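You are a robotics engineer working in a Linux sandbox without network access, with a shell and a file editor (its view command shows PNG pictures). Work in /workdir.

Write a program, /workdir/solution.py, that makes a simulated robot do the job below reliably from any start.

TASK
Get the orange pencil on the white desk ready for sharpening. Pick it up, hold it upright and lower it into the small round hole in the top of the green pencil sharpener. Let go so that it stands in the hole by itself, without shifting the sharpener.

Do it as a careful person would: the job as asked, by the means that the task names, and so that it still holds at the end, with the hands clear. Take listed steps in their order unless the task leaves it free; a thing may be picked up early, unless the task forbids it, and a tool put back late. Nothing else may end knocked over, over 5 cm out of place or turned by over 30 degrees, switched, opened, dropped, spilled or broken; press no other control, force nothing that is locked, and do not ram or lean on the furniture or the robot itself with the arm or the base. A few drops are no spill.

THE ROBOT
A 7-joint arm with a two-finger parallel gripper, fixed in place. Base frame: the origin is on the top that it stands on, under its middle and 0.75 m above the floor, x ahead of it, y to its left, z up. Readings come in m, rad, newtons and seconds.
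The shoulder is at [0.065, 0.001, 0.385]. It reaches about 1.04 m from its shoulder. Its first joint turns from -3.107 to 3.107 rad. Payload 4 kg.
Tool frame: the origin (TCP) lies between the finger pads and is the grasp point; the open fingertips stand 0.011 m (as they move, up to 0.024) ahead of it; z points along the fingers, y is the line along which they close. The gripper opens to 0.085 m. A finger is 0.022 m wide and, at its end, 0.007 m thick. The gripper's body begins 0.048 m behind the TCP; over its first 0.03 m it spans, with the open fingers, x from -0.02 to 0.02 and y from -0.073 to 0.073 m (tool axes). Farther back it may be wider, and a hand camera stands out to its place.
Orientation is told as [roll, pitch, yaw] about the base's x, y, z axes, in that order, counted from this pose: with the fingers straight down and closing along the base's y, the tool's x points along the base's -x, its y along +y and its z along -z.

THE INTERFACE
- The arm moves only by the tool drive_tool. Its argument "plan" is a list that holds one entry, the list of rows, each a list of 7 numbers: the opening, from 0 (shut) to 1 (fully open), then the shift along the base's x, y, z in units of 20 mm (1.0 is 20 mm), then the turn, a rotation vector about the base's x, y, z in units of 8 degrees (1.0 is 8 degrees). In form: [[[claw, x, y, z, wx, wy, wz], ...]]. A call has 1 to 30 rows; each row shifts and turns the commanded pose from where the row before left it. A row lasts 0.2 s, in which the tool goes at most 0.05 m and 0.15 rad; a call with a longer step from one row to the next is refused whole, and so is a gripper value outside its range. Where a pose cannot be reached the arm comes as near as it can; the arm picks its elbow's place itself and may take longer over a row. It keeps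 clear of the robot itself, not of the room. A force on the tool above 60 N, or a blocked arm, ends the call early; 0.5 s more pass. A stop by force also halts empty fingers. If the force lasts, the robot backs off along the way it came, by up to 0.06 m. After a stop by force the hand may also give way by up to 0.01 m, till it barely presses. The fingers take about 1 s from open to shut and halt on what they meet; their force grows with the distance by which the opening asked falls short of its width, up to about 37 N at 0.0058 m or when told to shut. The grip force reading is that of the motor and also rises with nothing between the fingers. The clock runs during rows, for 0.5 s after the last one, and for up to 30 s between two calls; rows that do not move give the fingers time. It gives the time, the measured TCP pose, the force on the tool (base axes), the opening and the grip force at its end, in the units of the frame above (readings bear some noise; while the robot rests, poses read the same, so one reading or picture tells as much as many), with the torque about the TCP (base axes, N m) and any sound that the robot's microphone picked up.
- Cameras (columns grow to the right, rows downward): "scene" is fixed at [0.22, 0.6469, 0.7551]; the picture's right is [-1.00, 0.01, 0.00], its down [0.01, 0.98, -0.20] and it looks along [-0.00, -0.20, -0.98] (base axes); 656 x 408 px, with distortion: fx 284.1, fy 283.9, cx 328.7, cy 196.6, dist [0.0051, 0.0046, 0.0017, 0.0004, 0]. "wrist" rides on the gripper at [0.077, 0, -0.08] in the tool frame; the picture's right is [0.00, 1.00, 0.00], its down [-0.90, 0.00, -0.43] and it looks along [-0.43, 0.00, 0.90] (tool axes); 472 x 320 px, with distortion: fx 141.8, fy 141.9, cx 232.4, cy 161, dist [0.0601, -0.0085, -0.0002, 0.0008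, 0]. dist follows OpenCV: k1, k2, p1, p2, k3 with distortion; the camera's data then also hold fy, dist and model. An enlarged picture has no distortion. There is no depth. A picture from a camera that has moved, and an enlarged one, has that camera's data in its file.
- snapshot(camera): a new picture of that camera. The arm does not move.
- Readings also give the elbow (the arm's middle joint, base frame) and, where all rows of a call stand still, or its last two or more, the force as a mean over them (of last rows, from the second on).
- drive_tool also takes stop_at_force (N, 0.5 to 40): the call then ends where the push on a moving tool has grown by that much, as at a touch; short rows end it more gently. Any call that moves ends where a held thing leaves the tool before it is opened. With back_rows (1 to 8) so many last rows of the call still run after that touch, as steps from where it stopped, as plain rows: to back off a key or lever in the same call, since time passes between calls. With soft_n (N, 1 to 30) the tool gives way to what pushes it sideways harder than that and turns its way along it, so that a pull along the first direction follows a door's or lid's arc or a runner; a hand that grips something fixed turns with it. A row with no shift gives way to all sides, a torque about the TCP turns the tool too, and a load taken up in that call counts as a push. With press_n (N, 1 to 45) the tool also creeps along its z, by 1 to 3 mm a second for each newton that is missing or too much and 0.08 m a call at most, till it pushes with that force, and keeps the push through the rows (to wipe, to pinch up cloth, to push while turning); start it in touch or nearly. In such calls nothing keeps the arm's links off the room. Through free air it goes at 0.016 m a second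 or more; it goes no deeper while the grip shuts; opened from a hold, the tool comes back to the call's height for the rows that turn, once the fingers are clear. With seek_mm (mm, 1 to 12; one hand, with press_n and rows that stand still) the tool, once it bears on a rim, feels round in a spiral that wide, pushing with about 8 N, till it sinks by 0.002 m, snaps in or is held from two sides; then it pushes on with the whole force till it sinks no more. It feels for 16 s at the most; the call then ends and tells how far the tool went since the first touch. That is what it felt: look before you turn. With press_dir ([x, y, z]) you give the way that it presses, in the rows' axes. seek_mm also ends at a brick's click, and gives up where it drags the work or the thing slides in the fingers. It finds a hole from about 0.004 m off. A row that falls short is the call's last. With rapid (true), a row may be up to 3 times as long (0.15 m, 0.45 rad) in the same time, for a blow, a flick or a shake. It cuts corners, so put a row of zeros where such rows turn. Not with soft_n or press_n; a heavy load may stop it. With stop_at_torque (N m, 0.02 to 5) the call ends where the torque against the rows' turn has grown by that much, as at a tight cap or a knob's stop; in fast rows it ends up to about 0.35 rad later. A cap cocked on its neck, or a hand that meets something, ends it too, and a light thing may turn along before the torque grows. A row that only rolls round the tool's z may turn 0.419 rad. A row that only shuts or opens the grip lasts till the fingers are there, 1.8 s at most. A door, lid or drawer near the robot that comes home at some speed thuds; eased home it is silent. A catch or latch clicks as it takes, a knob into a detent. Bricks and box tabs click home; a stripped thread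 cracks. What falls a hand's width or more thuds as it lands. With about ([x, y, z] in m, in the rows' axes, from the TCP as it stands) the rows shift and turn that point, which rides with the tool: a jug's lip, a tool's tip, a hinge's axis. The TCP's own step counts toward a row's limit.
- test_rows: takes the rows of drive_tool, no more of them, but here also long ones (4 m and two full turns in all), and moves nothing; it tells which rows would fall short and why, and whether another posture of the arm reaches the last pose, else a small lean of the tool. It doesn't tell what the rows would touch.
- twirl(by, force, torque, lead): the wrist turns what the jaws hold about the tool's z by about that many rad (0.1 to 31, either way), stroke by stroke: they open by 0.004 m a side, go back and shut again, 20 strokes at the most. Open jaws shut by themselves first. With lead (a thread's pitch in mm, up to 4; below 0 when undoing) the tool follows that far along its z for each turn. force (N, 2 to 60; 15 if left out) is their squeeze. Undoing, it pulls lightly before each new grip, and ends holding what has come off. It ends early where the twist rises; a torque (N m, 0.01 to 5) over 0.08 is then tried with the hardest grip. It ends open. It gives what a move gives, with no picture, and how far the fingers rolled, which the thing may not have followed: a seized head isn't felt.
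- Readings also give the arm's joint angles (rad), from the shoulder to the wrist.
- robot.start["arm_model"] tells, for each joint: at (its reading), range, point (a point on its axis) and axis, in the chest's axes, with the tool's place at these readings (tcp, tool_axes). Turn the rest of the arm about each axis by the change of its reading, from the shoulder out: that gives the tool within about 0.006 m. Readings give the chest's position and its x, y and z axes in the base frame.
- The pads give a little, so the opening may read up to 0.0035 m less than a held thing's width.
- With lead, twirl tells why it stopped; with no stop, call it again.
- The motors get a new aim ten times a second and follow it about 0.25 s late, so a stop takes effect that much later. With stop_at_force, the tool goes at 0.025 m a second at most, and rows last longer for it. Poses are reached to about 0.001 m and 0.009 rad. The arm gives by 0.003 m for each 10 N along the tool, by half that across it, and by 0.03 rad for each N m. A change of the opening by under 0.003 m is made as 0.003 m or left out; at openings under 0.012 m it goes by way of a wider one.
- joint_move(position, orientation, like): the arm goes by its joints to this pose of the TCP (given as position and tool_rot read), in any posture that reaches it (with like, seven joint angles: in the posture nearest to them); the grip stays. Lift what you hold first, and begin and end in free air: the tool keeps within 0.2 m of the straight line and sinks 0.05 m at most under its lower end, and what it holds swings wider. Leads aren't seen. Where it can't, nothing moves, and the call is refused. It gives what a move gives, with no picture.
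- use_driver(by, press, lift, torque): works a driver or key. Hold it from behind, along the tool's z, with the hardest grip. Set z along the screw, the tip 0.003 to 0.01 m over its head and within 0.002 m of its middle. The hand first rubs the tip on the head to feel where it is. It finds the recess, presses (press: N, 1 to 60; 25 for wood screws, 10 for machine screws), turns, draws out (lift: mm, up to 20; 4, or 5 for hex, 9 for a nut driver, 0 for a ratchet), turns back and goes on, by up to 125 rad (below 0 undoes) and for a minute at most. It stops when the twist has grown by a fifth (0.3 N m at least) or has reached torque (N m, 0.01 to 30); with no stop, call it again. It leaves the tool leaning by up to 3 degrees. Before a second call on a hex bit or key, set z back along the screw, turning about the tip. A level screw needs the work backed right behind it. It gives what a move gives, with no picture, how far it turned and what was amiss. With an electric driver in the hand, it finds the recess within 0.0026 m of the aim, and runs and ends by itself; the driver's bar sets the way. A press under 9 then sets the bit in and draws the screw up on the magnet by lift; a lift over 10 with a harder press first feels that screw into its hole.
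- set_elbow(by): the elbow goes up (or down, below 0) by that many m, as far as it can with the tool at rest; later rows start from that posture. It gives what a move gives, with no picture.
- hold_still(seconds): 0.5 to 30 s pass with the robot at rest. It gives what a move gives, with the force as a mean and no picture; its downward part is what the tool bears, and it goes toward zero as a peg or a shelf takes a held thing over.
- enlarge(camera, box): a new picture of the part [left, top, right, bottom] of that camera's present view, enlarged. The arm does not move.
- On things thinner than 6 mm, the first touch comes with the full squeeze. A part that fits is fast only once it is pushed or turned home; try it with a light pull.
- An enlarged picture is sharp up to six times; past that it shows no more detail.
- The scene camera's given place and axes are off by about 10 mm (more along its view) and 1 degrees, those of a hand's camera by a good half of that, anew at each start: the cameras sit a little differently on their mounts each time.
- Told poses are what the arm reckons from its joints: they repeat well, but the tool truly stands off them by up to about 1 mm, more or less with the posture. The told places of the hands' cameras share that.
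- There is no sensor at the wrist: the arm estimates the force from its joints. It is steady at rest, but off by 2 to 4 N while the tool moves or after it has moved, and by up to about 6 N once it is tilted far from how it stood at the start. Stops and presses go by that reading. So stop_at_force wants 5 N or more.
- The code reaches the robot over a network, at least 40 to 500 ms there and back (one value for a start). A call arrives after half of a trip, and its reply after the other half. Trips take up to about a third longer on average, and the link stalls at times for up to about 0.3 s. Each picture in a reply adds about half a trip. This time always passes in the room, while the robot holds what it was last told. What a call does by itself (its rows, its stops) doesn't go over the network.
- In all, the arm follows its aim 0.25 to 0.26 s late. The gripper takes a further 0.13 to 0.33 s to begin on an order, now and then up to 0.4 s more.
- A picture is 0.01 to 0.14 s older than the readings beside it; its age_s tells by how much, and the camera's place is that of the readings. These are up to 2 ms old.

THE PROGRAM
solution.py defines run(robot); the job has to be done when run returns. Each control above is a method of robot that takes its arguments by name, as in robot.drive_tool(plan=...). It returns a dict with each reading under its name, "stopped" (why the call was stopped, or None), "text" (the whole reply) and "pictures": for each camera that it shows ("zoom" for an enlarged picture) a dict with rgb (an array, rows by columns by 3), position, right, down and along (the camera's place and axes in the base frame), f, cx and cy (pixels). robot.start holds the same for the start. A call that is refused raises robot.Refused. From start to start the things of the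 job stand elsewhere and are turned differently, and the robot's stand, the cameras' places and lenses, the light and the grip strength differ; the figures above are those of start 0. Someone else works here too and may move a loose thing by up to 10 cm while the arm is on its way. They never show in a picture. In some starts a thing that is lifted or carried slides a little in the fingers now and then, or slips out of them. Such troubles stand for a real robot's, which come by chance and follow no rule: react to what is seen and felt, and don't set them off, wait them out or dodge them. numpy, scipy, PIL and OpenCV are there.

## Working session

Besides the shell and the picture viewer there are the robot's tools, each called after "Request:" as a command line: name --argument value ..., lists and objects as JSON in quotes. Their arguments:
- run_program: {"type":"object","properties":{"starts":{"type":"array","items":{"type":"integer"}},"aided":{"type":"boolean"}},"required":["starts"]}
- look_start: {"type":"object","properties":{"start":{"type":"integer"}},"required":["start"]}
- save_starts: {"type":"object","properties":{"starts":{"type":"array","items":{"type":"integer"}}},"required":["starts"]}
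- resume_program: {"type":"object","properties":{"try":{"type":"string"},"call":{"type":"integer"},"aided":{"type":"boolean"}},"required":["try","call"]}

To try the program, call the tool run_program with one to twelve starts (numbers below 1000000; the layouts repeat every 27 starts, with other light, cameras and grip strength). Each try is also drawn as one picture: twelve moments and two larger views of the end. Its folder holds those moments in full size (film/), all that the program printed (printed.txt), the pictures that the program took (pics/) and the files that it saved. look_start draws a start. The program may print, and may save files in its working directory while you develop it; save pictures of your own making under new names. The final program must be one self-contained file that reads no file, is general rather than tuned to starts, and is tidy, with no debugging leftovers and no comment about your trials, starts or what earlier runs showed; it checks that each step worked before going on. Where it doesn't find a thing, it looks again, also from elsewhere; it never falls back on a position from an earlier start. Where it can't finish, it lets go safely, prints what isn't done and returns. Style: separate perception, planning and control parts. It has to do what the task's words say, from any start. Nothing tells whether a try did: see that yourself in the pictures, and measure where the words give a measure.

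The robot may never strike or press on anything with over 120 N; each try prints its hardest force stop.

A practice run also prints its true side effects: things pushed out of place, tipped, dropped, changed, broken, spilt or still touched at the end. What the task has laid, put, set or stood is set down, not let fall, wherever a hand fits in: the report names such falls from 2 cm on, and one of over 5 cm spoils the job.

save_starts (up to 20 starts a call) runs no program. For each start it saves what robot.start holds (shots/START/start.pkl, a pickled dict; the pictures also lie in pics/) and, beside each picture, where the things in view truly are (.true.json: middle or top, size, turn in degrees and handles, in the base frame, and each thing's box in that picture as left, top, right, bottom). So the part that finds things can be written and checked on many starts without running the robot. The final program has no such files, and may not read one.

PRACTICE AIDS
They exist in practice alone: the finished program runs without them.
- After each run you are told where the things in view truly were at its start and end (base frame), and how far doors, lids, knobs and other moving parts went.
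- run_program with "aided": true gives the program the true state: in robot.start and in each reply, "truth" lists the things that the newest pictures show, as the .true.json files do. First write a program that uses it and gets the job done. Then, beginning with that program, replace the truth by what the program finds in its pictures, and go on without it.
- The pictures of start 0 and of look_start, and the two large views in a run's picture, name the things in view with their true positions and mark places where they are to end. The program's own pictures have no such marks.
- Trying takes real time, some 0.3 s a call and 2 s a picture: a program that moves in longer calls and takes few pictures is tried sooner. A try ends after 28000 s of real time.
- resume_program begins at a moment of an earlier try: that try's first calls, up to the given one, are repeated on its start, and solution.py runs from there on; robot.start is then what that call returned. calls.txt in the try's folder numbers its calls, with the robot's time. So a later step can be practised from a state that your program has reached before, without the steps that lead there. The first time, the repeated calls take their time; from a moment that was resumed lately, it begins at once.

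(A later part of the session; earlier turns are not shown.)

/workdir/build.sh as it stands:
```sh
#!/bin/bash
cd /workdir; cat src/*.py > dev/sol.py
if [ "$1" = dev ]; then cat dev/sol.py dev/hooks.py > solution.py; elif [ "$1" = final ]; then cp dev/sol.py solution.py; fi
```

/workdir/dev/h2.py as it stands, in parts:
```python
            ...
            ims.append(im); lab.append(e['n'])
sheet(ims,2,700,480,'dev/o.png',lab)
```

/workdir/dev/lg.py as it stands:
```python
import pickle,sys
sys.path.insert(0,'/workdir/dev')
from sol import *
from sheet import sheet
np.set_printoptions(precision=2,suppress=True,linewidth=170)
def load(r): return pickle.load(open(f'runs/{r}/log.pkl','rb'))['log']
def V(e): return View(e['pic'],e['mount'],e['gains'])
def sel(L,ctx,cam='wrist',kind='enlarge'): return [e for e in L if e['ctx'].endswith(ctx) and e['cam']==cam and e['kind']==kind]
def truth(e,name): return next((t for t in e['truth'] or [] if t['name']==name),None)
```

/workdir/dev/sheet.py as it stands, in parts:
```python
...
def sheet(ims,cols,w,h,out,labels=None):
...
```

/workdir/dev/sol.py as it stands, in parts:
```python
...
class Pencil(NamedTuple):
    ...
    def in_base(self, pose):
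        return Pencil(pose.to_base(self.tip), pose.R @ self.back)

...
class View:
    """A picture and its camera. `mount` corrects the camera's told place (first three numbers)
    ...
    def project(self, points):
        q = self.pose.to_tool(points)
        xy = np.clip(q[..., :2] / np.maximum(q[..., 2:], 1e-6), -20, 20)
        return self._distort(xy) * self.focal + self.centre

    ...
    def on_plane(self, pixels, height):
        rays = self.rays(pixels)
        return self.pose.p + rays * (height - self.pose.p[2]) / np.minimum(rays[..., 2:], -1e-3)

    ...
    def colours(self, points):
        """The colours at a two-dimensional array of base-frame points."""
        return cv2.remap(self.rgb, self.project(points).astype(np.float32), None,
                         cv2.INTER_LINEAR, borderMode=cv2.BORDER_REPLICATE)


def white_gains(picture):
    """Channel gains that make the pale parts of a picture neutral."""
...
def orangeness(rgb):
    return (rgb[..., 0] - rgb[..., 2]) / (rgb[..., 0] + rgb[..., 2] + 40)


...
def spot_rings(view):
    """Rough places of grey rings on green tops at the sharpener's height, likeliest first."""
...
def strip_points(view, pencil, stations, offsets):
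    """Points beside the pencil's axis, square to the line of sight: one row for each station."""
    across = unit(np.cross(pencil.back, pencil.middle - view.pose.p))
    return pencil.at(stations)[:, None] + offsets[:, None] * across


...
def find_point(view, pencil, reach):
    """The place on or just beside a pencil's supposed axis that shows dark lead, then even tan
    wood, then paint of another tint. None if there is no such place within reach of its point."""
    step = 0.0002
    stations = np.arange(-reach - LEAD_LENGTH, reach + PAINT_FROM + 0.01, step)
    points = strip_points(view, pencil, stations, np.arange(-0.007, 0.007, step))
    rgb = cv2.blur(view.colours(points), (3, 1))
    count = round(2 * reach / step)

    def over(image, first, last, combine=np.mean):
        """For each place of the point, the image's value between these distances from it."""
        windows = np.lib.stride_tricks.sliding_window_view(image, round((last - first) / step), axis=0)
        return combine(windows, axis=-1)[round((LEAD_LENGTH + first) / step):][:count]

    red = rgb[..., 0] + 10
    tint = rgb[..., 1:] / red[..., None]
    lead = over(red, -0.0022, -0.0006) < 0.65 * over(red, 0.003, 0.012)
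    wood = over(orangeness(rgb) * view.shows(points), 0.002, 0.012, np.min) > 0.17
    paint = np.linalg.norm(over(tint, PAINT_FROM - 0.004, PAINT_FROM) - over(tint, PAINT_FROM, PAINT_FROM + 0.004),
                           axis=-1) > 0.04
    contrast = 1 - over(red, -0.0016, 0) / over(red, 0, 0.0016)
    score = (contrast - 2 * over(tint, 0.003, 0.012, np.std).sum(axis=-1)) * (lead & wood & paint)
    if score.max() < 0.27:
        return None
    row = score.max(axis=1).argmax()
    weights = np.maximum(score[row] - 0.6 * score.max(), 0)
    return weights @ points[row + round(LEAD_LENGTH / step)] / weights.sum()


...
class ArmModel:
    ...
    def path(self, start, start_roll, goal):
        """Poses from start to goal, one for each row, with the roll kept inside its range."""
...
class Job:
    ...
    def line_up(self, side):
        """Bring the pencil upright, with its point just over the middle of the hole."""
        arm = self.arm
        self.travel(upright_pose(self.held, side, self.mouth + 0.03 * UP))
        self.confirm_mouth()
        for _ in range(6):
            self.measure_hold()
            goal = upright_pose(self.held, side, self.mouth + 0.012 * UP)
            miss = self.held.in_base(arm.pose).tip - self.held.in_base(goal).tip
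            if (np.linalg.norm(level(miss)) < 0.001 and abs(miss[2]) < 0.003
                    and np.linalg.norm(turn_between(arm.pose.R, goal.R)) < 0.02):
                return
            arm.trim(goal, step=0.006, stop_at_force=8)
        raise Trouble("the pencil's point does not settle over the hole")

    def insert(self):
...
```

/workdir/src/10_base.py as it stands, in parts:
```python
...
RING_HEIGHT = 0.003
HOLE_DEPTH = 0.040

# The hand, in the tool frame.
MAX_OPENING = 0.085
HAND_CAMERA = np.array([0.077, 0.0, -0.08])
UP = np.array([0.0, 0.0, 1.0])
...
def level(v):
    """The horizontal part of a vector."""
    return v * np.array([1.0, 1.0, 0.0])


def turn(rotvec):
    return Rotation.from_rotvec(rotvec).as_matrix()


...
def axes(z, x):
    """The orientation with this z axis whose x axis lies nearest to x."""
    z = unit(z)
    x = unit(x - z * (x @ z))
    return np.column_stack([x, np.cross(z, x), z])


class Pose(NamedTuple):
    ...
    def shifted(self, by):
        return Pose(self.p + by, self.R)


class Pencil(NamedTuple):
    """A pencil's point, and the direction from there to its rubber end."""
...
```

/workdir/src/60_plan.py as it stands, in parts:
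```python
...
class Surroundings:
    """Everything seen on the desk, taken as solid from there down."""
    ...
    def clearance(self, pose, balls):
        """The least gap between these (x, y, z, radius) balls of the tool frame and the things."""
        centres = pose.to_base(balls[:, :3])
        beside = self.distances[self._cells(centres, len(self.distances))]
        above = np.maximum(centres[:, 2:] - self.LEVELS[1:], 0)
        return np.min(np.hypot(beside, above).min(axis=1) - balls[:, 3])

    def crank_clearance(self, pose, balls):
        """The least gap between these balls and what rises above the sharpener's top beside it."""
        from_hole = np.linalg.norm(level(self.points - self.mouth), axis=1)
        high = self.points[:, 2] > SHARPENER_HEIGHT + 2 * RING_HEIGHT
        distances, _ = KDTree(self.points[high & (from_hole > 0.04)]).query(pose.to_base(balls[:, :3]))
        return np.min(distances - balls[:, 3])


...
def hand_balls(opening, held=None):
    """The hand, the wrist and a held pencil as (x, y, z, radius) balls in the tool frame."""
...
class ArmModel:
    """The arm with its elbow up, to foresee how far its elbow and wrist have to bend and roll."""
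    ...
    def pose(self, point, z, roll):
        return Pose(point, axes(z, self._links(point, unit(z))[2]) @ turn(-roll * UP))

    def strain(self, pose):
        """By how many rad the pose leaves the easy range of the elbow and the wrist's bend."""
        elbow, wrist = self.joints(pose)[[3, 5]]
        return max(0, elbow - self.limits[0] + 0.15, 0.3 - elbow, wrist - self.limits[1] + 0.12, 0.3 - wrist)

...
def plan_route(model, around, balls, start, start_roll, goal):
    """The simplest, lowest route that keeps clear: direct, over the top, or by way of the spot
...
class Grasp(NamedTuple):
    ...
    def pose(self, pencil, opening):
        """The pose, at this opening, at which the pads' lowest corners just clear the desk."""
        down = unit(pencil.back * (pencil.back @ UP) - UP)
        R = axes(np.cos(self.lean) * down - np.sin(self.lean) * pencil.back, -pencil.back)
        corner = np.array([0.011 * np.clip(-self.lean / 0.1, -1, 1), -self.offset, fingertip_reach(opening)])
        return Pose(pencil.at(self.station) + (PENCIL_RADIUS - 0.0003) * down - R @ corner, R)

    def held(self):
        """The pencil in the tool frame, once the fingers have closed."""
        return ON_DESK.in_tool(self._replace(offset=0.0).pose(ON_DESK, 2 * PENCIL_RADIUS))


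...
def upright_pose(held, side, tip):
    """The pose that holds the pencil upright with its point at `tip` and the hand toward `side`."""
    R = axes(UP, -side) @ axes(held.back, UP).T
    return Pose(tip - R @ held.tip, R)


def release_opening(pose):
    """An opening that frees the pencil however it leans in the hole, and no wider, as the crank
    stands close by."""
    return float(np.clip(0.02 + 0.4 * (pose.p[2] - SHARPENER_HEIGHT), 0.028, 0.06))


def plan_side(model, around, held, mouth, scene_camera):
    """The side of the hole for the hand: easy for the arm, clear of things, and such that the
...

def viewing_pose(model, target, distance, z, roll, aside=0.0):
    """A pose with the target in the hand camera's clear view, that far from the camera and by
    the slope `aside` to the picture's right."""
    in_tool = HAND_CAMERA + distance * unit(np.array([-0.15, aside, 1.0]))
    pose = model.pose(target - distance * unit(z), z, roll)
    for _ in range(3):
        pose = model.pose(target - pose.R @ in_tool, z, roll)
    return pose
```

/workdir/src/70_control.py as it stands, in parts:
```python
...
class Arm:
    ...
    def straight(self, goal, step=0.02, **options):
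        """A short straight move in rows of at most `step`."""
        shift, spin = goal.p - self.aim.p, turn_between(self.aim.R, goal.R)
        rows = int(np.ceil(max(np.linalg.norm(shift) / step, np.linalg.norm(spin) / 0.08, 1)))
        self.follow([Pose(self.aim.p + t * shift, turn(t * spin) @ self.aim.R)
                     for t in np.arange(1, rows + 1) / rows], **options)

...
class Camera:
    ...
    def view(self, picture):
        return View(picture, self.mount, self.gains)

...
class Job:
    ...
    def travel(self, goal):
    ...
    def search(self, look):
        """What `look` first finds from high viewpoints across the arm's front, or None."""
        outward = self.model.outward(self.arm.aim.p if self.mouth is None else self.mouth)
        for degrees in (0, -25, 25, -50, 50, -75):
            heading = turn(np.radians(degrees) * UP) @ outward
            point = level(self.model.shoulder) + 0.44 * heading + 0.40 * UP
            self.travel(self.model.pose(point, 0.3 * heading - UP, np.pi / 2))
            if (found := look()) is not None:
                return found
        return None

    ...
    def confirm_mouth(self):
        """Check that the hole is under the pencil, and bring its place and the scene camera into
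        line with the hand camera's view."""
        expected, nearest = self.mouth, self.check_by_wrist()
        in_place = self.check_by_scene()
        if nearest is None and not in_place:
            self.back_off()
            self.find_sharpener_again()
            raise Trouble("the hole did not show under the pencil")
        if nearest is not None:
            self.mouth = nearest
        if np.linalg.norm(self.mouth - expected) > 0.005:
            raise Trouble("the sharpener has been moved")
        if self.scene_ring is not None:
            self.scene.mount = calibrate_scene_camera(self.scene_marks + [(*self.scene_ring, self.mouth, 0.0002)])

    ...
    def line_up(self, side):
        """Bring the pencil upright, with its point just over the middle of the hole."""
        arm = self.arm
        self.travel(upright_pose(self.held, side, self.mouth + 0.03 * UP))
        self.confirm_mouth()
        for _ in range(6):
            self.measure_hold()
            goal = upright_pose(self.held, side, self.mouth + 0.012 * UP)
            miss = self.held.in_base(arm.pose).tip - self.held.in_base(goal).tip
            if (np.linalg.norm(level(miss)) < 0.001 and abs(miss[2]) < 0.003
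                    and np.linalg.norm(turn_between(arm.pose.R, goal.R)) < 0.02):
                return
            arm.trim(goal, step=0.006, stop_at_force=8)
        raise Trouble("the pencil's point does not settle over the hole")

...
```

```bash
cd /workdir && python - <<'E'
import pickle,json,glob,numpy as np
for i in range(27):
    d=pickle.load(open(f'shots/{i}/start.pkl','rb'))
    T={}
    for f in glob.glob(f'shots/{i}/pics/*.true.json'):
        j=json.load(open(f)); j=j if isinstance(j,list) else j.get('things',j)
        for t in j: T[t['name']]=t
    sh=np.array([.065,0]); b=lambda p: round(float(np.degrees(np.arctan2(p[1]-sh[1],p[0]-sh[0])))); r=lambda p: round(float(np.hypot(p[1]-sh[1],p[0]-sh[0])),2)
    h=T.get('sharpener hole'); l=T.get('paper floor lamp')
    print(i,'tool',b(d['position']),r(d['position']),d['position'][2],'hole',h and (b(h['top']),r(h['top'])),'lamp',l and (b(l['centre']),r(l['centre']),l['size']),round(d['pictures']['wrist']['f']))
E
```

```text
0 tool 104 0.47 0.3816 hole (61, 0.34) lamp None 142
1 tool 49 0.41 0.3363 hole (58, 0.44) lamp None 142
2 tool 23 0.39 0.376 hole (64, 0.45) lamp (-15, 0.47, [0.247, 0.28, 1.71]) 142
3 tool 38 0.48 0.3022 hole (64, 0.45) lamp (-15, 0.47, [0.247, 0.28, 1.71]) 142
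4 tool 66 0.41 0.3372 hole (59, 0.39) lamp None 142
5 tool 25 0.4 0.3706 hole (59, 0.39) lamp (-23, 0.49, [0.247, 0.28, 1.71]) 142
6 tool 108 0.48 0.3082 hole (59, 0.39) lamp None 142
7 tool 71 0.43 0.3714 hole (69, 0.36) lamp None 142
8 tool 52 0.46 0.3406 hole (66, 0.41) lamp None 142
9 tool 111 0.48 0.3455 hole (66, 0.41) lamp None 142
10 tool 50 0.42 0.3012 hole (69, 0.36) lamp None 142
11 tool 82 0.45 0.3315 hole (69, 0.36) lamp None 142
12 tool 73 0.42 0.3847 hole (66, 0.41) lamp None 142
13 tool 69 0.42 0.3841 hole (64, 0.45) lamp None 142
14 tool 98 0.46 0.381 hole (59, 0.39) lamp None 142
15 tool 118 0.4 0.4054 hole (66, 0.41) lamp None 142
16 tool 41 0.49 0.3696 hole (66, 0.41) lamp None 142
17 tool 87 0.45 0.3521 hole (66, 0.41) lamp None 142
18 tool 79 0.48 0.3737 hole (59, 0.39) lamp None 142
19 tool 61 0.39 0.357 hole (66, 0.41) lamp None 142
20 tool 35 0.49 0.3583 hole (64, 0.45) lamp (-15, 0.47, [0.247, 0.28, 1.71]) 142
21 tool 98 0.44 0.3643 hole (66, 0.41) lamp None 142
22 tool 112 0.48 0.3047 hole (66, 0.41) lamp None 142
23 tool 103 0.47 0.3249 hole (61, 0.34) lamp None 142
24 tool 81 0.44 0.3565 hole (66, 0.41) lamp None 142
25 tool 82 0.45 0.3239 hole (69, 0.36) lamp None 142
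26 tool 12 0.38 0.3775 hole (69, 0.36) lamp (-27, 0.43, [0.247, 0.28, 1.71]) 142
```

```bash
cd /workdir && cat > dev/h4.py <<'E'
import sys,glob; sys.path.insert(0,'dev')
from lg import *
sh=np.array([.065,0]); b=lambda p: round(float(np.degrees(np.arctan2(p[1]-sh[1],p[0]-sh[0])))); r=lambda p: round(float(np.hypot(p[1]-sh[1],p[0]-sh[0])),2)
out=[]
for i in range(27):
    d=pickle.load(open(f'shots/{i}/start.pkl','rb'))
    s=d['pictures']['scene']; v=View(s,gains=white_gains(s)); a=v.on_plane(v.centre,.125)
    w=d['pictures']['wrist']; vw=View(w,gains=white_gains(w))
    out.append((i,b(a),r(a),len(spot_rings(v)),len(spot_rings(vw))))
print(out)
out=[]
for p in sorted(glob.glob('runs/01[2356]_*')):
    L=load(p[5:]); s=L[0]['pic']; v=View(s); a=v.on_plane(v.centre,.125)
    out.append((p[-3:],b(a),sum('find_sharpener/' in e['ctx'] and e['cam']=='wrist' and e['kind']=='snapshot' for e in L)))
print(out)
E
python dev/h4.py
```

```text
[(0, 73, 0.54, 1, 0), (1, 54, 0.32, 1, 1), (2, 26, 0.29, 1, 1), (3, 58, 0.39, 1, 0), (4, 56, 0.58, 1, 1), (5, 61, 0.31, 1, 1), (6, 84, 0.7, 1, 1), (7, 55, 0.64, 1, 1), (8, 50, 0.71, 1, 1), (9, 96, 0.49, 1, 1), (10, 55, 0.5, 1, 1), (11, 88, 0.56, 1, 1), (12, 65, 0.59, 1, 0), (13, 46, 0.53, 1, 1), (14, 78, 0.29, 1, 1), (15, 104, 0.6, 1, 0), (16, 52, 0.81, 1, 0), (17, 65, 0.39, 1, 1), (18, 89, 0.62, 1, 1), (19, 57, 0.74, 1, 1), (20, 38, 0.65, 1, 0), (21, 109, 0.46, 1, 1), (22, 71, 0.47, 1, 1), (23, 93, 0.54, 1, 1), (24, 76, 0.64, 1, 1), (25, 86, 0.47, 1, 1), (26, 46, 0.17, 1, 0)]
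[('t28', 21, 0), ('t31', 93, 0), ('t32', 36, 0), ('t34', 85, 0), ('t36', 49, 0), ('t37', 91, 0), ('t40', 63, 0), ('t41', 34, 0), ('t44', 71, 0), ('t46', 49, 0), ('t48', 62, 0), ('t49', 51, 0), ('t23', 93, 0), ('t25', 86, 0), ('t26', 46, 0), ('t31', 93, 0), ('t54', 35, 0), ('t56', 45, 0), ('t57', 42, 3), ('t60', 49, 0), ('t33', 54, 0), ('t58', 72, 0), ('t59', 75, 0), ('t63', 53, 0), ('t64', 86, 0), ('t65', 48, 0), ('t69', 68, 0), ('t70', 42, 0), ('t75', 41, 0), ('t78', 87, 2), ('t79', 81, 0), ('t81', 72, 0), ('100', 54, 0), ('101', 90, 0), ('102', 89, 0), ('103', 77, 0), ('104', 28, 0), ('105', 87, 0), ('106', 109, 0), ('107', 40, 0), ('108', 52, 0), ('109', 126, 0), ('110', 104, 0), ('111', 30, 0)]
```

```bash
cd /workdir && python - <<'E'
p='src/60_plan.py'; s=open(p).read()
s=s.replace('''def release_opening(pose):''','''def sighting_pose(held, side, mouth):
    """A pose close to the upright one, from which the hand camera looks down on the hole past
    the pencil's point."""
    R = axes(-side - 0.3 * UP, -UP)
    sight = R @ np.array([0.2, 0.2, 1.0])
    height = max(0.06, HOVER - (R @ (held.tip - HAND_CAMERA))[2])
    return Pose(mouth + sight * height / sight[2] - R @ HAND_CAMERA, R)


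def release_opening(pose):''')
open(p,'w').write(s)
p='src/10_base.py'; s=open(p).read()
s=s.replace('''HOLE_DEPTH = 0.040
''','''HOLE_DEPTH = 0.040
HOVER = 0.03                             # of the carried pencil's point over the sharpener
''')
open(p,'w').write(s)
p='src/70_control.py'; s=open(p).read()
s=s.replace('''        self.travel(upright_pose(self.held, side, self.mouth + 0.03 * UP))
        self.confirm_mouth()
''','''        self.travel(sighting_pose(self.held, side, self.mouth))
        self.confirm_mouth()
        arm.straight(upright_pose(self.held, side, self.mouth + HOVER * UP), step=0.012)
''')
s=s.replace('''        """What `look` first finds from high viewpoints across the arm's front, or None."""
        outward = self.model.outward(self.arm.aim.p if self.mouth is None else self.mouth)
        for degrees in (0, -25, 25, -50, 50, -75):
            heading = turn(np.radians(degrees) * UP) @ outward
            point = level(self.model.shoulder) + 0.44 * heading + 0.40 * UP
            self.travel(self.model.pose(point, 0.3 * heading - UP, np.pi / 2))
''','''        """What `look` first finds from high viewpoints, or None. The room beside the desk is not
        mapped, so the hand keeps near the sharpener or, until that is found, near where it is."""
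        outward = self.model.outward(self.arm.aim.p if self.mouth is None else self.mouth)
        spread = 0 if self.mouth is None else 20
        for degrees, roll in ((0, 1.6), (-spread, 0.8), (0, 0.0), (spread, -0.8), (0, -1.6)):
            heading = turn(np.radians(degrees) * UP) @ outward
            point = level(self.model.shoulder) + 0.42 * heading + 0.38 * UP
            self.travel(self.model.pose(point, 0.3 * heading - UP, roll))
''')
s=s.replace('''        """Check that the hole is under the pencil, and bring its place and the scene camera into
        line with the hand camera's view."""''','''        """Check that the hole is still there, and bring its place and the scene camera into line
        with the hand camera's view."""''')
s=s.replace("the hole did not show under the pencil","the hole did not show beside the pencil")
open(p,'w').write(s)
E
./build.sh dev; cat > dev/h5.py <<'E'
import sys,glob; sys.path.insert(0,'dev')
from lg import *
from multiprocessing import Pool
def one(p):
    D=pickle.load(open(p+'/log.pkl','rb')); L=D['log']
    es=[e for e in L if e['ctx']=='pick/trace_point' and e['kind']=='enlarge']
    if not es: return p
    e=es[-1]; m=e['mouth']; held=Pencil(*e['held']); model=ArmModel(D['start']); ar=Surroundings(np.vstack(D['points'][-2:]),m)
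    sc=np.array([x for x in L if x['cam']=='scene'][0]['pic']['position'])
    s=plan_side(model,ar,held,m,sc); st=Pose(*e['pose']).shifted(.03*UP); B=hand_balls(0,held); out=p[5:]+' tip %s '%(1000*held.tip).round()
    for g in (upright_pose(held,s,m+.03*UP),sighting_pose(held,s,m)):
        try:
            R=plan_route(model,ar,B,st,model.roll(st),g); out+=' | n %d zmax %.3f gap %.3f strain %.2f'%(len(R),max(q.p[2] for q in R),min(ar.clearance(q,B) for q in R),model.strain(g))
        except Trouble as t: out+=' | '+str(t)
    u=upright_pose(held,s,m+.03*UP)
    out+=' | shift %s'%(1000*(g.p-u.p)).round()
    return out
with Pool(4) as P: print('\n'.join(P.map(one,sorted(glob.glob('runs/01[56]_*')))))
E
python dev/h5.py
```

```text
015_start33 tip [67. -0. 41.]  | n 40 zmax 0.231 gap 0.017 strain 0.00 | n 39 zmax 0.236 gap 0.022 strain 0.00 | shift [  2. -26.   6.]
015_start58 tip [67.  0. 41.]  | n 39 zmax 0.231 gap 0.017 strain 0.00 | n 34 zmax 0.236 gap 0.015 strain 0.00 | shift [  1. -26.   5.]
015_start59 tip [94.  0. 81.]  | n 32 zmax 0.277 gap 0.013 strain 0.00 | n 44 zmax 0.269 gap -0.001 strain 0.00 | shift [-61. -23.  -8.]
015_start63 tip [90.  0. 21.]  | n 35 zmax 0.270 gap 0.017 strain 0.00 | n 28 zmax 0.247 gap 0.013 strain 0.00 | shift [24. 23.  2.]
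015_start64 tip [100.   0.  22.]  | n 35 zmax 0.256 gap 0.010 strain 0.00 | n 31 zmax 0.258 gap 0.012 strain 0.00 | shift [46.  8.  2.]
015_start65 tip [70.  0. 21.]  | n 19 zmax 0.225 gap 0.017 strain 0.00 | n 17 zmax 0.236 gap 0.020 strain 0.00 | shift [ -3. -26.  11.]
015_start69 tip [100.   0.  20.]  | n 34 zmax 0.256 gap 0.005 strain 0.00 | n 31 zmax 0.258 gap 0.011 strain 0.00 | shift [-46. -14.   2.]
015_start70 tip [80. -0. 21.]  | n 20 zmax 0.270 gap 0.017 strain 0.00 | n 20 zmax 0.238 gap 0.015 strain 0.00 | shift [ -9. -24.   3.]
015_start75 tip [59.  0. 30.]  | n 19 zmax 0.218 gap 0.017 strain 0.00 | n 17 zmax 0.236 gap 0.024 strain 0.00 | shift [ -2. -26.  19.]
015_start78 tip [67. -0. 41.]  | n 24 zmax 0.231 gap 0.007 strain 0.00 | n 24 zmax 0.236 gap 0.016 strain 0.00 | shift [  0. -27.   5.]
015_start79 tip [99. -0. 34.]  | n 20 zmax 0.257 gap 0.017 strain 0.00 | n 14 zmax 0.260 gap 0.012 strain 0.00 | shift [50.  7.  2.]
015_start81 tip [76.  0. 45.]  | n 29 zmax 0.241 gap 0.017 strain 0.00 | n 30 zmax 0.241 gap 0.016 strain 0.00 | shift [-15. -22.   0.]
016_start100 tip [67. -0. 41.]  | n 24 zmax 0.230 gap 0.016 strain 0.00 | n 24 zmax 0.236 gap 0.015 strain 0.00 | shift [ -0. -26.   6.]
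016_start101 tip [58. -0. 29.]  | n 23 zmax 0.216 gap 0.016 strain 0.00 | n 20 zmax 0.236 gap 0.025 strain 0.00 | shift [ -2. -26.  20.]
016_start102 tip [78.  0. 32.]  | n 23 zmax 0.270 gap 0.017 strain 0.00 | n 17 zmax 0.240 gap 0.017 strain 0.00 | shift [-11. -24.   3.]
016_start103 tip [102.   0.  66.]  | n 42 zmax 0.275 gap 0.010 strain 0.00 | n 45 zmax 0.272 gap 0.008 strain 0.00 | shift [-64. -31.  -3.]
016_start104 tip [68.  0. 41.]  | n 41 zmax 0.231 gap 0.017 strain 0.00 | n 40 zmax 0.236 gap 0.021 strain 0.00 | shift [ -0. -27.   5.]
016_start105 tip [100.  -0.  20.]  | n 20 zmax 0.255 gap 0.017 strain 0.00 | n 12 zmax 0.257 gap 0.018 strain 0.00 | shift [46.  6.  2.]
016_start106 tip [100.  -0.  21.]  | n 17 zmax 0.256 gap 0.002 strain 0.00 | n 12 zmax 0.257 gap 0.014 strain 0.00 | shift [41. 23.  2.]
016_start107 tip [67.  0. 43.]  | n 44 zmax 0.231 gap 0.017 strain 0.00 | n 43 zmax 0.236 gap 0.022 strain 0.00 | shift [  2. -27.   5.]
016_start108 tip [103.   0.  87.]  | n 28 zmax 0.288 gap -0.004 strain 0.00 | n 30 zmax 0.279 gap -0.004 strain 0.00 | shift [-80. -25.  -9.]
016_start109 tip [77. -0. 45.]  | n 41 zmax 0.242 gap 0.014 strain 0.00 | n 41 zmax 0.242 gap 0.013 strain 0.00 | shift [24. 13.  1.]
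016_start110 tip [67.  0. 42.]  | n 39 zmax 0.231 gap 0.012 strain 0.00 | n 38 zmax 0.236 gap 0.014 strain 0.00 | shift [ -1. -27.   5.]
016_start111 tip [58. -0. 29.]  | n 20 zmax 0.270 gap 0.017 strain 0.00 | n 23 zmax 0.236 gap 0.016 strain 0.00 | shift [ -7. -25.  19.]
```

```bash
cd /workdir && python - <<'E'
p='src/60_plan.py'; s=open(p).read()
a=s.index("def sighting_pose"); b=s.index("def release_opening")
s=s[:a]+s[b:]
s=s.replace('''def viewing_pose(''','''def plan_sighting(model, around, held, side, mouth):
    """A pose close to the upright one, from which the hand camera looks down on the hole past
    the pencil's point."""
    R = axes(-side - 0.3 * UP, -UP)
    height = max(0.06, HOVER - (R @ (held.tip - HAND_CAMERA))[2])
    sights = [R @ np.array([0.2, aside, 1.0]) for aside in (-0.2, 0.2)]
    return max((Pose(mouth + sight * height / sight[2] - R @ HAND_CAMERA, R) for sight in sights),
               key=lambda pose: around.crank_clearance(pose, hand_balls(0, held)) - model.strain(pose))


def viewing_pose(''')
open(p,'w').write(s)
p='src/70_control.py'; s=open(p).read()
s=s.replace("sighting_pose(self.held, side, self.mouth)","plan_sighting(self.model, self.around, self.held, side, self.mouth)")
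open(p,'w').write(s)
E
./build.sh dev; sed -i 's/sighting_pose(held,s,m)/plan_sighting(model,ar,held,s,m)/' dev/h5.py; python dev/h5.py | cut -c1-13,30-
```

```text
015_start33 t  | n 40 zmax 0.231 gap 0.017 strain 0.00 | n 39 zmax 0.236 gap 0.022 strain 0.00 | shift [15. 22.  6.]
015_start58 t  | n 39 zmax 0.231 gap 0.017 strain 0.00 | n 35 zmax 0.236 gap 0.016 strain 0.00 | shift [15. 22.  5.]
015_start59 t  | n 32 zmax 0.277 gap 0.013 strain 0.00 | n 44 zmax 0.269 gap 0.016 strain 0.00 | shift [-40.  52.  -8.]
015_start63 t  | n 35 zmax 0.270 gap 0.017 strain 0.00 | n 28 zmax 0.247 gap 0.013 strain 0.00 | shift [24. 23.  2.]
015_start64 t2.]  | n 35 zmax 0.256 gap 0.010 strain 0.00 | n 31 zmax 0.258 gap 0.012 strain 0.00 | shift [46.  8.  2.]
015_start65 t  | n 19 zmax 0.225 gap 0.017 strain 0.00 | n 15 zmax 0.236 gap 0.025 strain 0.00 | shift [16. 21. 11.]
015_start69 t0.]  | n 34 zmax 0.256 gap 0.005 strain 0.00 | n 31 zmax 0.258 gap 0.018 strain 0.00 | shift [-13.  46.   2.]
015_start70 t  | n 20 zmax 0.270 gap 0.017 strain 0.00 | n 20 zmax 0.238 gap 0.015 strain 0.00 | shift [16. 21.  3.]
015_start75 t  | n 19 zmax 0.218 gap 0.017 strain 0.00 | n 14 zmax 0.236 gap 0.012 strain 0.00 | shift [18. 19. 19.]
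015_start78 t  | n 24 zmax 0.231 gap 0.007 strain 0.00 | n 22 zmax 0.236 gap 0.021 strain 0.00 | shift [16. 21.  5.]
015_start79 t  | n 20 zmax 0.257 gap 0.017 strain 0.00 | n 14 zmax 0.260 gap 0.012 strain 0.00 | shift [50.  7.  2.]
015_start81 t  | n 29 zmax 0.241 gap 0.017 strain 0.00 | n 29 zmax 0.241 gap 0.017 strain 0.00 | shift [15. 23.  0.]
016_start100 ]  | n 24 zmax 0.230 gap 0.016 strain 0.00 | n 22 zmax 0.236 gap 0.015 strain 0.00 | shift [16. 21.  6.]
016_start101 ]  | n 23 zmax 0.216 gap 0.016 strain 0.00 | n 20 zmax 0.236 gap 0.025 strain 0.00 | shift [16. 20. 20.]
016_start102 ]  | n 23 zmax 0.270 gap 0.017 strain 0.00 | n 16 zmax 0.240 gap 0.017 strain 0.00 | shift [14. 22.  3.]
016_start103 66.]  | n 42 zmax 0.275 gap 0.010 strain 0.00 | n 45 zmax 0.272 gap 0.011 strain 0.00 | shift [-51.  49.  -3.]
016_start104 ]  | n 41 zmax 0.231 gap 0.017 strain 0.00 | n 40 zmax 0.236 gap 0.021 strain 0.00 | shift [17. 21.  5.]
016_start105 20.]  | n 20 zmax 0.255 gap 0.017 strain 0.00 | n 12 zmax 0.257 gap 0.018 strain 0.00 | shift [46.  6.  2.]
016_start106 21.]  | n 17 zmax 0.256 gap 0.002 strain 0.00 | n 12 zmax 0.257 gap 0.014 strain 0.00 | shift [41. 23.  2.]
016_start107 ]  | n 44 zmax 0.231 gap 0.017 strain 0.00 | n 43 zmax 0.236 gap 0.022 strain 0.00 | shift [16. 21.  5.]
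016_start108 87.]  | n 28 zmax 0.288 gap -0.004 strain 0.00 | n 30 zmax 0.279 gap -0.004 strain 0.00 | shift [-59.  59.  -9.]
016_start109 ]  | n 41 zmax 0.242 gap 0.014 strain 0.00 | n 41 zmax 0.242 gap 0.013 strain 0.00 | shift [24. 13.  1.]
016_start110 ]  | n 39 zmax 0.231 gap 0.012 strain 0.00 | n 38 zmax 0.236 gap 0.013 strain 0.00 | shift [17. 20.  5.]
016_start111 ]  | n 20 zmax 0.270 gap 0.017 strain 0.00 | n 22 zmax 0.236 gap 0.025 strain 0.00 | shift [19. 17. 19.]
```

```bash
cd /workdir && cat > dev/h6.py <<'E'
import sys,glob; sys.path.insert(0,'dev')
from lg import *
ims=[];lab=[];tot=0
for p in sorted(glob.glob('runs/01[2356]_*')):
    for e in load(p[5:]):
        if e['ctx'].endswith('trace_point') and e['kind']=='enlarge' and e['held'] is not None:
            tot+=1
            g=Pencil(*e['held']).in_base(Pose(*e['pose'])); v=V(e)
            if find_point(v,g,.035) is None:
                im=e['pic']['rgb'].copy(); cv2.circle(im,tuple(v.project(g.tip).round().astype(int)),3,(0,255,0),1)
                ims.append(im); lab.append(p[5:].replace('start','')+' %d'%e['n']); print(p,e['n'],e['ctx'])
print(tot)
sheet(ims,3,500,340,'dev/o.png',lab)
E
python dev/h6.py
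```

```text
runs/013_start57 148 pick/trace_point
runs/013_start60 111 insert/line_up/measure_hold/trace_point
runs/016_start101 108 insert/line_up/measure_hold/trace_point
162
```

View /workdir/dev/o.png

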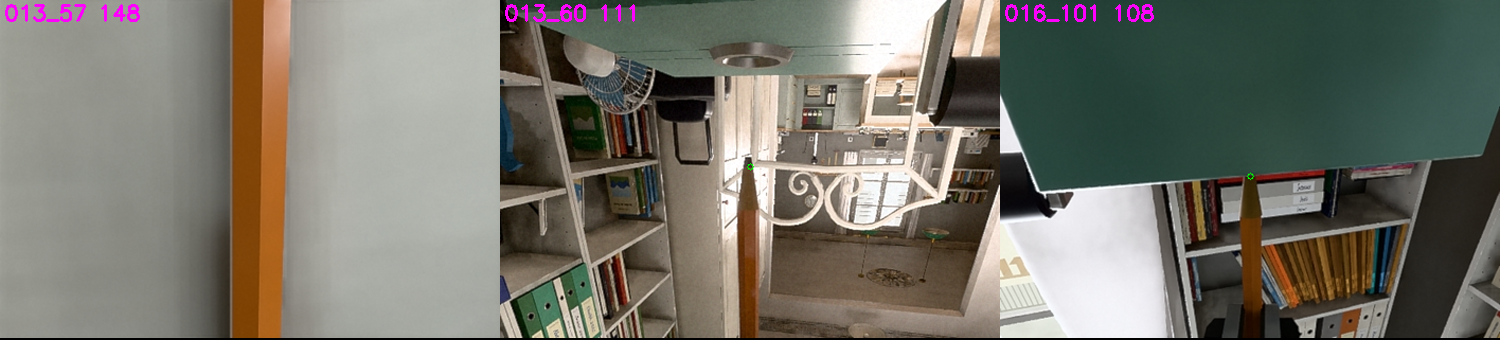

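```bash
cd /workdir && sed -i 's/goal = upright_pose(self.held, side, self.mouth + 0.012 \* UP)/goal = upright_pose(self.held, side, self.mouth + 0.02 * UP)/' src/70_control.py && ./build.sh dev && cat > dev/h7.py <<'E'
import sys,glob,inspect; sys.path.insert(0,'dev')
from lg import *
import sol
src=inspect.getsource(sol.find_point)
def mk(*reps):
    s=src
    for a,b in reps: assert a in s; s=s.replace(a,b)
    s=s.replace("    if score.max() <","    global SC; SC=score.max()\n    if score.max() <")
    ns=dict(vars(sol)); exec(s,ns); return ns
Vs=[mk(),mk(("> 0.17","> 0.12")),mk(("> 0.04","> 0.025")),mk(("< 0.65","< 0.75"))]
rows=[]
for p in sorted(glob.glob('runs/01[2356]_*')):
    for e in load(p[5:]):
        if e['ctx'].endswith('trace_point') and e['kind']=='enlarge' and e['held'] is not None:
            g=Pencil(*e['held']).in_base(Pose(*e['pose'])); v=V(e)
            r=[ns['find_point'](v,g,.035) for ns in Vs]; sc=[ns['SC'] for ns in Vs]
            rows.append(sc)
            if r[0] is None or any(x is None or np.linalg.norm(x-r[0])>.0005 for x in r): print(p,e['n'],np.array(sc),[None if x is None else (1000*(x-g.tip)).round(1) for x in r])
            if '013_start60' in p and e['n']==111:
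                c=v.colours(strip_points(v,g,np.arange(-.004,.02,.001),np.array([0.]))); print(c[:,0].round().T, orangeness(c).T)
print(np.percentile(rows,[2,5,10,50],axis=0))
E
python dev/h7.py
```

```text
runs/013_start57 148 [-0. -0. -0. -0.] [None, None, None, None]
runs/013_start60 111 [0.25 0.25 0.25 0.25] [None, None, None, None]
[[196. 241.  51.  49.  59.  89.  93.  87.  88.  87.  93.  89.  90.  93.  89.  92.  88.  89. 108. 114. 115. 114. 117. 119.]
 [199. 254.  44.  42.  45.  69.  71.  68.  68.  69.  71.  67.  68.  71.  63.  70.  64.  65.  70.  70.  69.  67.  70.  70.]
 [198. 266.  37.  34.  35.  47.  52.  47.  43.  42.  44.  38.  37.  41.  32.  38.  31.  29.  39.  38.  39.  37.  39.  37.]] [[-0.01 -0.04  0.11  0.12  0.18  0.24  0.22  0.23  0.26  0.27  0.28  0.3   0.32  0.3   0.36  0.32  0.36  0.38  0.37  0.4   0.4   0.4   0.4   0.42]]
runs/016_start101 108 [0.12 0.12 0.12 0.26] [None, None, None, None]
[[0.51 0.51 0.51 0.51]
 [0.57 0.57 0.57 0.57]
 [0.6  0.6  0.6  0.6 ]
 [0.69 0.69 0.69 0.69]]
```

```bash
cd /workdir && cat > dev/h8.py <<'E'
exec(open('dev/h7.py').read().split('Vs=')[0])
ns=mk(); rows=[]
for p in sorted(glob.glob('runs/01[2356]_*')):
    for e in load(p[5:]):
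        if e['ctx'].endswith('measure_hold/trace_point') and e['kind']=='enlarge':
            g=Pencil(*e['held']).in_base(Pose(*e['pose'])); v=V(e); y=Pose(*e['pose']).R[:,1]
            for d in (-.04,-.025,.025,.04):
                ns['find_point'](v,Pencil(g.tip+d*y,g.back),.035); rows.append(ns['SC'])
print(len(rows),np.sort(rows)[-25:])
E
python dev/h8.py
```

```text
424 [-0.   -0.   -0.   -0.   -0.   -0.   -0.    0.02  0.21  0.23  0.28  0.32  0.36  0.37  0.39  0.39  0.4   0.41  0.43  0.45  0.47  0.53  0.55  0.57  0.6 ]
```

```bash
cd /workdir && sed -i 's/if score.max() < 0.27:/if score.max() < 0.2:/' src/40_pencil.py && ./build.sh dev && awk 'length>120{print FILENAME": "FNR}' src/*.py; python -m pyflakes dev/sol.py 2>&1 | head
```

```text
python3.13: No module named pyflakes
```

Request:
run_program --starts '[112,113,114,115,116,117,118,119,120,121,122,123]'

```text
start 112: the program ran to its end; ended at 100 s after 105 calls; force stops 0; side effects: none; picture: runs/017_start112/film.png
truly, at the start (base frame, m): pencil middle [0.399, 0.63, 0.004], turned 138.0 degrees; sharpener hole top [0.265, 0.336, 0.085], turned 45.0 degrees; sharpener crank middle [0.223, 0.294, 0.122], turned to 0.0 degrees (shut 0.0, open 360.0); pencil sharpener middle [0.265, 0.336, 0.063], turned -135.0 degrees; shavings drawer middle [0.239, 0.362, 0.028], slid to 0.0 (shut 0.0, open 0.052); eraser middle [0.353, 0.566, 0.006], turned -115.0 degrees; banded card bundle middle [0.523, 0.525, 0.025], turned -143.0 degrees
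truly, at the end (base frame, m): pencil middle [0.265, 0.331, 0.171], turned 90.0 degrees; sharpener hole top [0.265, 0.336, 0.085], turned 45.0 degrees; sharpener crank middle [0.223, 0.294, 0.122], turned to 0.0 degrees (shut 0.0, open 360.0); pencil sharpener middle [0.265, 0.336, 0.063], turned -135.0 degrees; shavings drawer middle [0.239, 0.362, 0.028], slid to 0.0 (shut 0.0, open 0.052)
truly, parts that move: sharpener crank turns from 0 (shut) to 360 (open) degrees: 0 at the start, 0 to 0 on the way, 0 at the end; shavings drawer slides from 0 (shut) to 52 (open) mm: 0 at the start, 0 to 0 on the way, 0 at the end; desk left drawer slides from 0 (shut) to 320 (open) mm: 0 at the start, 0 to 0 on the way, 0 at the end; desk right drawer slides from 0 (shut) to 320 (open) mm: 0 at the start, 0 to 0 on the way, 0 at the end




















































































































































































































































































































































































































































































































































































































































































































































































































































































































































































































































































































































































































































































































































































































































































































































































































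


































































































































































































































































































































































































































































































































































































































































































































































































































































































































































SUMMARY None

start 113: the program ran to its end; ended at 107 s after 110 calls; force stops 0; side effects: none; picture: runs/017_start113/film.png
truly, at the start (base frame, m): pencil middle [0.381, 0.658, 0.004], turned 115.0 degrees; sharpener hole top [0.265, 0.336, 0.085], turned 45.0 degrees; sharpener crank middle [0.223, 0.294, 0.122], turned to 0.0 degrees (shut 0.0, open 360.0); pencil sharpener middle [0.265, 0.336, 0.063], turned -135.0 degrees; shavings drawer middle [0.239, 0.362, 0.028], slid to 0.0 (shut 0.0, open 0.052); eraser middle [0.354, 0.566, 0.006], turned -115.0 degrees
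truly, at the end (base frame, m): pencil middle [0.27, 0.337, 0.171], turned -164.0 degrees; sharpener hole top [0.265, 0.336, 0.085], turned 45.0 degrees; sharpener crank middle [0.223, 0.294, 0.122], turned to 0.0 degrees (shut 0.0, open 360.0); pencil sharpener middle [0.265, 0.336, 0.063], turned -135.0 degrees; shavings drawer middle [0.239, 0.362, 0.028], slid to -0.0 (shut 0.0, open 0.052); eraser middle [0.354, 0.566, 0.006], turned -115.0 degrees
truly, parts that move: sharpener crank turns from 0 (shut) to 360 (open) degrees: 0 at the start, 0 to 0 on the way, 0 at the end; shavings drawer slides from 0 (shut) to 52 (open) mm: 0 at the start, 0 to 0 on the way, -0 at the end








































































































































































































































































































































































































































































































































































































































































































































































































































































































































































































































































































































































































































































































































































































































































































































































































































































































































































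














































































































































































































































































































































































































































































































































































































































































































































































































SUMMARY None

start 114: the program ran to its end; ended at 257 s after 237 calls; force stops 0; side effects: none; picture: runs/017_start114/film.png
truly, at the start (base frame, m): pencil middle [0.374, 0.687, 0.004], turned -55.0 degrees; sharpener hole top [0.265, 0.336, 0.085], turned 45.0 degrees; sharpener crank middle [0.223, 0.294, 0.122], turned to 0.0 degrees (shut 0.0, open 360.0); pencil sharpener middle [0.265, 0.336, 0.063], turned -135.0 degrees; shavings drawer middle [0.239, 0.362, 0.028], slid to 0.0 (shut 0.0, open 0.052); eraser middle [0.353, 0.566, 0.006], turned -115.0 degrees
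truly, at the end (base frame, m): pencil middle [0.265, 0.347, 0.17], turned -89.0 degrees; sharpener hole top [0.265, 0.336, 0.085], turned 45.0 degrees; sharpener crank middle [0.223, 0.294, 0.122], turned to 0.0 degrees (shut 0.0, open 360.0); pencil sharpener middle [0.265, 0.336, 0.063], turned -135.0 degrees; shavings drawer middle [0.239, 0.362, 0.028], slid to 0.0 (shut 0.0, open 0.052); eraser middle [0.353, 0.566, 0.006], turned -115.0 degrees
truly, parts that move: sharpener crank turns from 0 (shut) to 360 (open) degrees: 0 at the start, 0 to 0 on the way, 0 at the end; shavings drawer slides from 0 (shut) to 52 (open) mm: 0 at the start, 0 to 0 on the way, 0 at the end











































































































































































































































































































































































































































































































































































































































































































































































































































































































































































































































































































































































































































































































































































































































































































































































































































































































































































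













































































































































































































































































































































































































































































































































































































































































































SUMMARY ['stopped in row 9: the held thing left the too', 'stopped in row 5: the held thing left the too']

start 115: the program ran to its end; ended at 213 s after 215 calls; force stops 0; side effects: none; picture: runs/017_start115/film.png
truly, at the start (base frame, m): pencil middle [0.367, 0.421, 0.004], turned -19.0 degrees; sharpener hole top [0.194, 0.336, 0.085], turned 45.0 degrees; sharpener crank middle [0.153, 0.294, 0.122], turned to 0.0 degrees (shut 0.0, open 360.0); banded card bundle middle [0.525, 0.429, 0.025], turned -143.0 degrees; banded card bundle middle [0.501, 0.461, 0.025], turned -143.0 degrees; pencil sharpener middle [0.194, 0.336, 0.063], turned -135.0 degrees; card tray middle [0.502, 0.46, 0.025], turned -143.0 degrees; banded card bundle middle [0.477, 0.493, 0.025], turned -143.0 degrees; banded card bundle middle [0.453, 0.525, 0.025], turned -143.0 degrees; shavings drawer middle [0.169, 0.362, 0.028], slid to 0.0 (shut 0.0, open 0.052)
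truly, at the end (base frame, m): pencil middle [0.189, 0.337, 0.171], turned -15.0 degrees; sharpener hole top [0.194, 0.336, 0.085], turned 45.0 degrees; sharpener crank middle [0.153, 0.294, 0.122], turned to -0.0 degrees (shut 0.0, open 360.0); pencil sharpener middle [0.194, 0.336, 0.063], turned -135.0 degrees; shavings drawer middle [0.169, 0.362, 0.028], slid to 0.0 (shut 0.0, open 0.052); banded card bundle middle [0.501, 0.461, 0.025], turned -143.0 degrees; banded card bundle middle [0.525, 0.429, 0.025], turned -143.0 degrees; banded card bundle middle [0.477, 0.493, 0.025], turned -143.0 degrees; card tray middle [0.502, 0.46, 0.025], turned -143.0 degrees; banded card bundle middle [0.453, 0.525, 0.025], turned -143.0 degrees; eraser middle [0.283, 0.566, 0.006], turned -115.0 degrees
truly, parts that move: sharpener crank turns from 0 (shut) to 360 (open) degrees: 0 at the start, 0 to 0 on the way, -0 at the end; shavings drawer slides from 0 (shut) to 52 (open) mm: 0 at the start, 0 to 0 on the way, 0 at the end










































































































































































































































































































































































































































































































































































































































































































































































































































































































































































































































































































































































































































































































































































































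



























































































































































































































































































































































































































































































































































































































































































































































































































































































































































































































































































SUMMARY ['stopped in row 3: the force on the tool chang', "the pencil's point does not show"]

start 116: the program ran to its end; ended at 103 s after 99 calls; force stops 0; side effects: none; picture: runs/017_start116/film.png
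truly, at the start (base frame, m): pencil middle [0.29, 0.711, 0.004], turned 11.0 degrees; sharpener hole top [0.23, 0.371, 0.085], turned 45.0 degrees; sharpener crank middle [0.188, 0.33, 0.122], turned to 0.0 degrees (shut 0.0, open 360.0); pencil sharpener middle [0.23, 0.371, 0.063], turned -135.0 degrees; shavings drawer middle [0.204, 0.397, 0.028], slid to 0.0 (shut 0.0, open 0.052); eraser middle [0.318, 0.601, 0.006], turned -115.0 degrees; banded card bundle middle [0.488, 0.561, 0.025], turned -143.0 degrees; banded card bundle middle [0.512, 0.529, 0.025], turned -143.0 degrees; banded card bundle middle [0.536, 0.497, 0.025], turned -143.0 degrees
truly, at the end (base frame, m): pencil middle [0.226, 0.373, 0.171], turned -37.0 degrees; sharpener hole top [0.23, 0.371, 0.085], turned 45.0 degrees; sharpener crank middle [0.188, 0.33, 0.122], turned to -0.0 degrees (shut 0.0, open 360.0); pencil sharpener middle [0.23, 0.371, 0.063], turned -135.0 degrees; shavings drawer middle [0.204, 0.397, 0.028], slid to 0.0 (shut 0.0, open 0.052); banded card bundle middle [0.536, 0.497, 0.025], turned -143.0 degrees; banded card bundle middle [0.56, 0.465, 0.025], turned -143.0 degrees; banded card bundle middle [0.512, 0.529, 0.025], turned -143.0 degrees; card tray middle [0.537, 0.495, 0.025], turned -143.0 degrees; banded card bundle middle [0.488, 0.561, 0.025], turned -143.0 degrees; eraser middle [0.318, 0.601, 0.006], turned -115.0 degrees
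truly, parts that move: sharpener crank turns from 0 (shut) to 360 (open) degrees: 0 at the start, 0 to 0 on the way, -0 at the end; shavings drawer slides from 0 (shut) to 52 (open) mm: 0 at the start, 0 to 0 on the way, 0 at the end





















































































































































































































































































































































































































































































































































































































































































































































































































































































































































































































































































































































































































































































































































































































































































































































































































































































































































































































































































































































































































































































































































































































































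

































































































































































































































































































































SUMMARY None

start 117: the program ran to its end; ended at 96 s after 98 calls; force stops 0; side effects: none; picture: runs/017_start117/film.png
truly, at the start (base frame, m): pencil middle [0.324, 0.682, 0.004], turned 140.0 degrees; sharpener hole top [0.23, 0.371, 0.085], turned 45.0 degrees; sharpener crank middle [0.188, 0.33, 0.122], turned to 0.0 degrees (shut 0.0, open 360.0)
truly, at the end (base frame, m): pencil middle [0.227, 0.365, 0.171], turned 58.0 degrees; sharpener hole top [0.23, 0.371, 0.085], turned 45.0 degrees; sharpener crank middle [0.188, 0.33, 0.122], turned to -0.0 degrees (shut 0.0, open 360.0); pencil sharpener middle [0.23, 0.371, 0.063], turned -135.0 degrees; shavings drawer middle [0.204, 0.397, 0.028], slid to 0.0 (shut 0.0, open 0.052); card tray middle [0.537, 0.495, 0.025], turned -143.0 degrees; banded card bundle middle [0.488, 0.561, 0.025], turned -143.0 degrees
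truly, parts that move: sharpener crank turns from 0 (shut) to 360 (open) degrees: 0 at the start, 0 to 0 on the way, -0 at the end; shavings drawer slides from 0 (shut) to 52 (open) mm: 0 at the start, 0 to 0 on the way, 0 at the end





















































































































































































































































































































































































































































































































































































































































































































































































































































































































































































































































































































































































































































































































































































































































































































































































































































































































































































































































































































































































































































































































































































































































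























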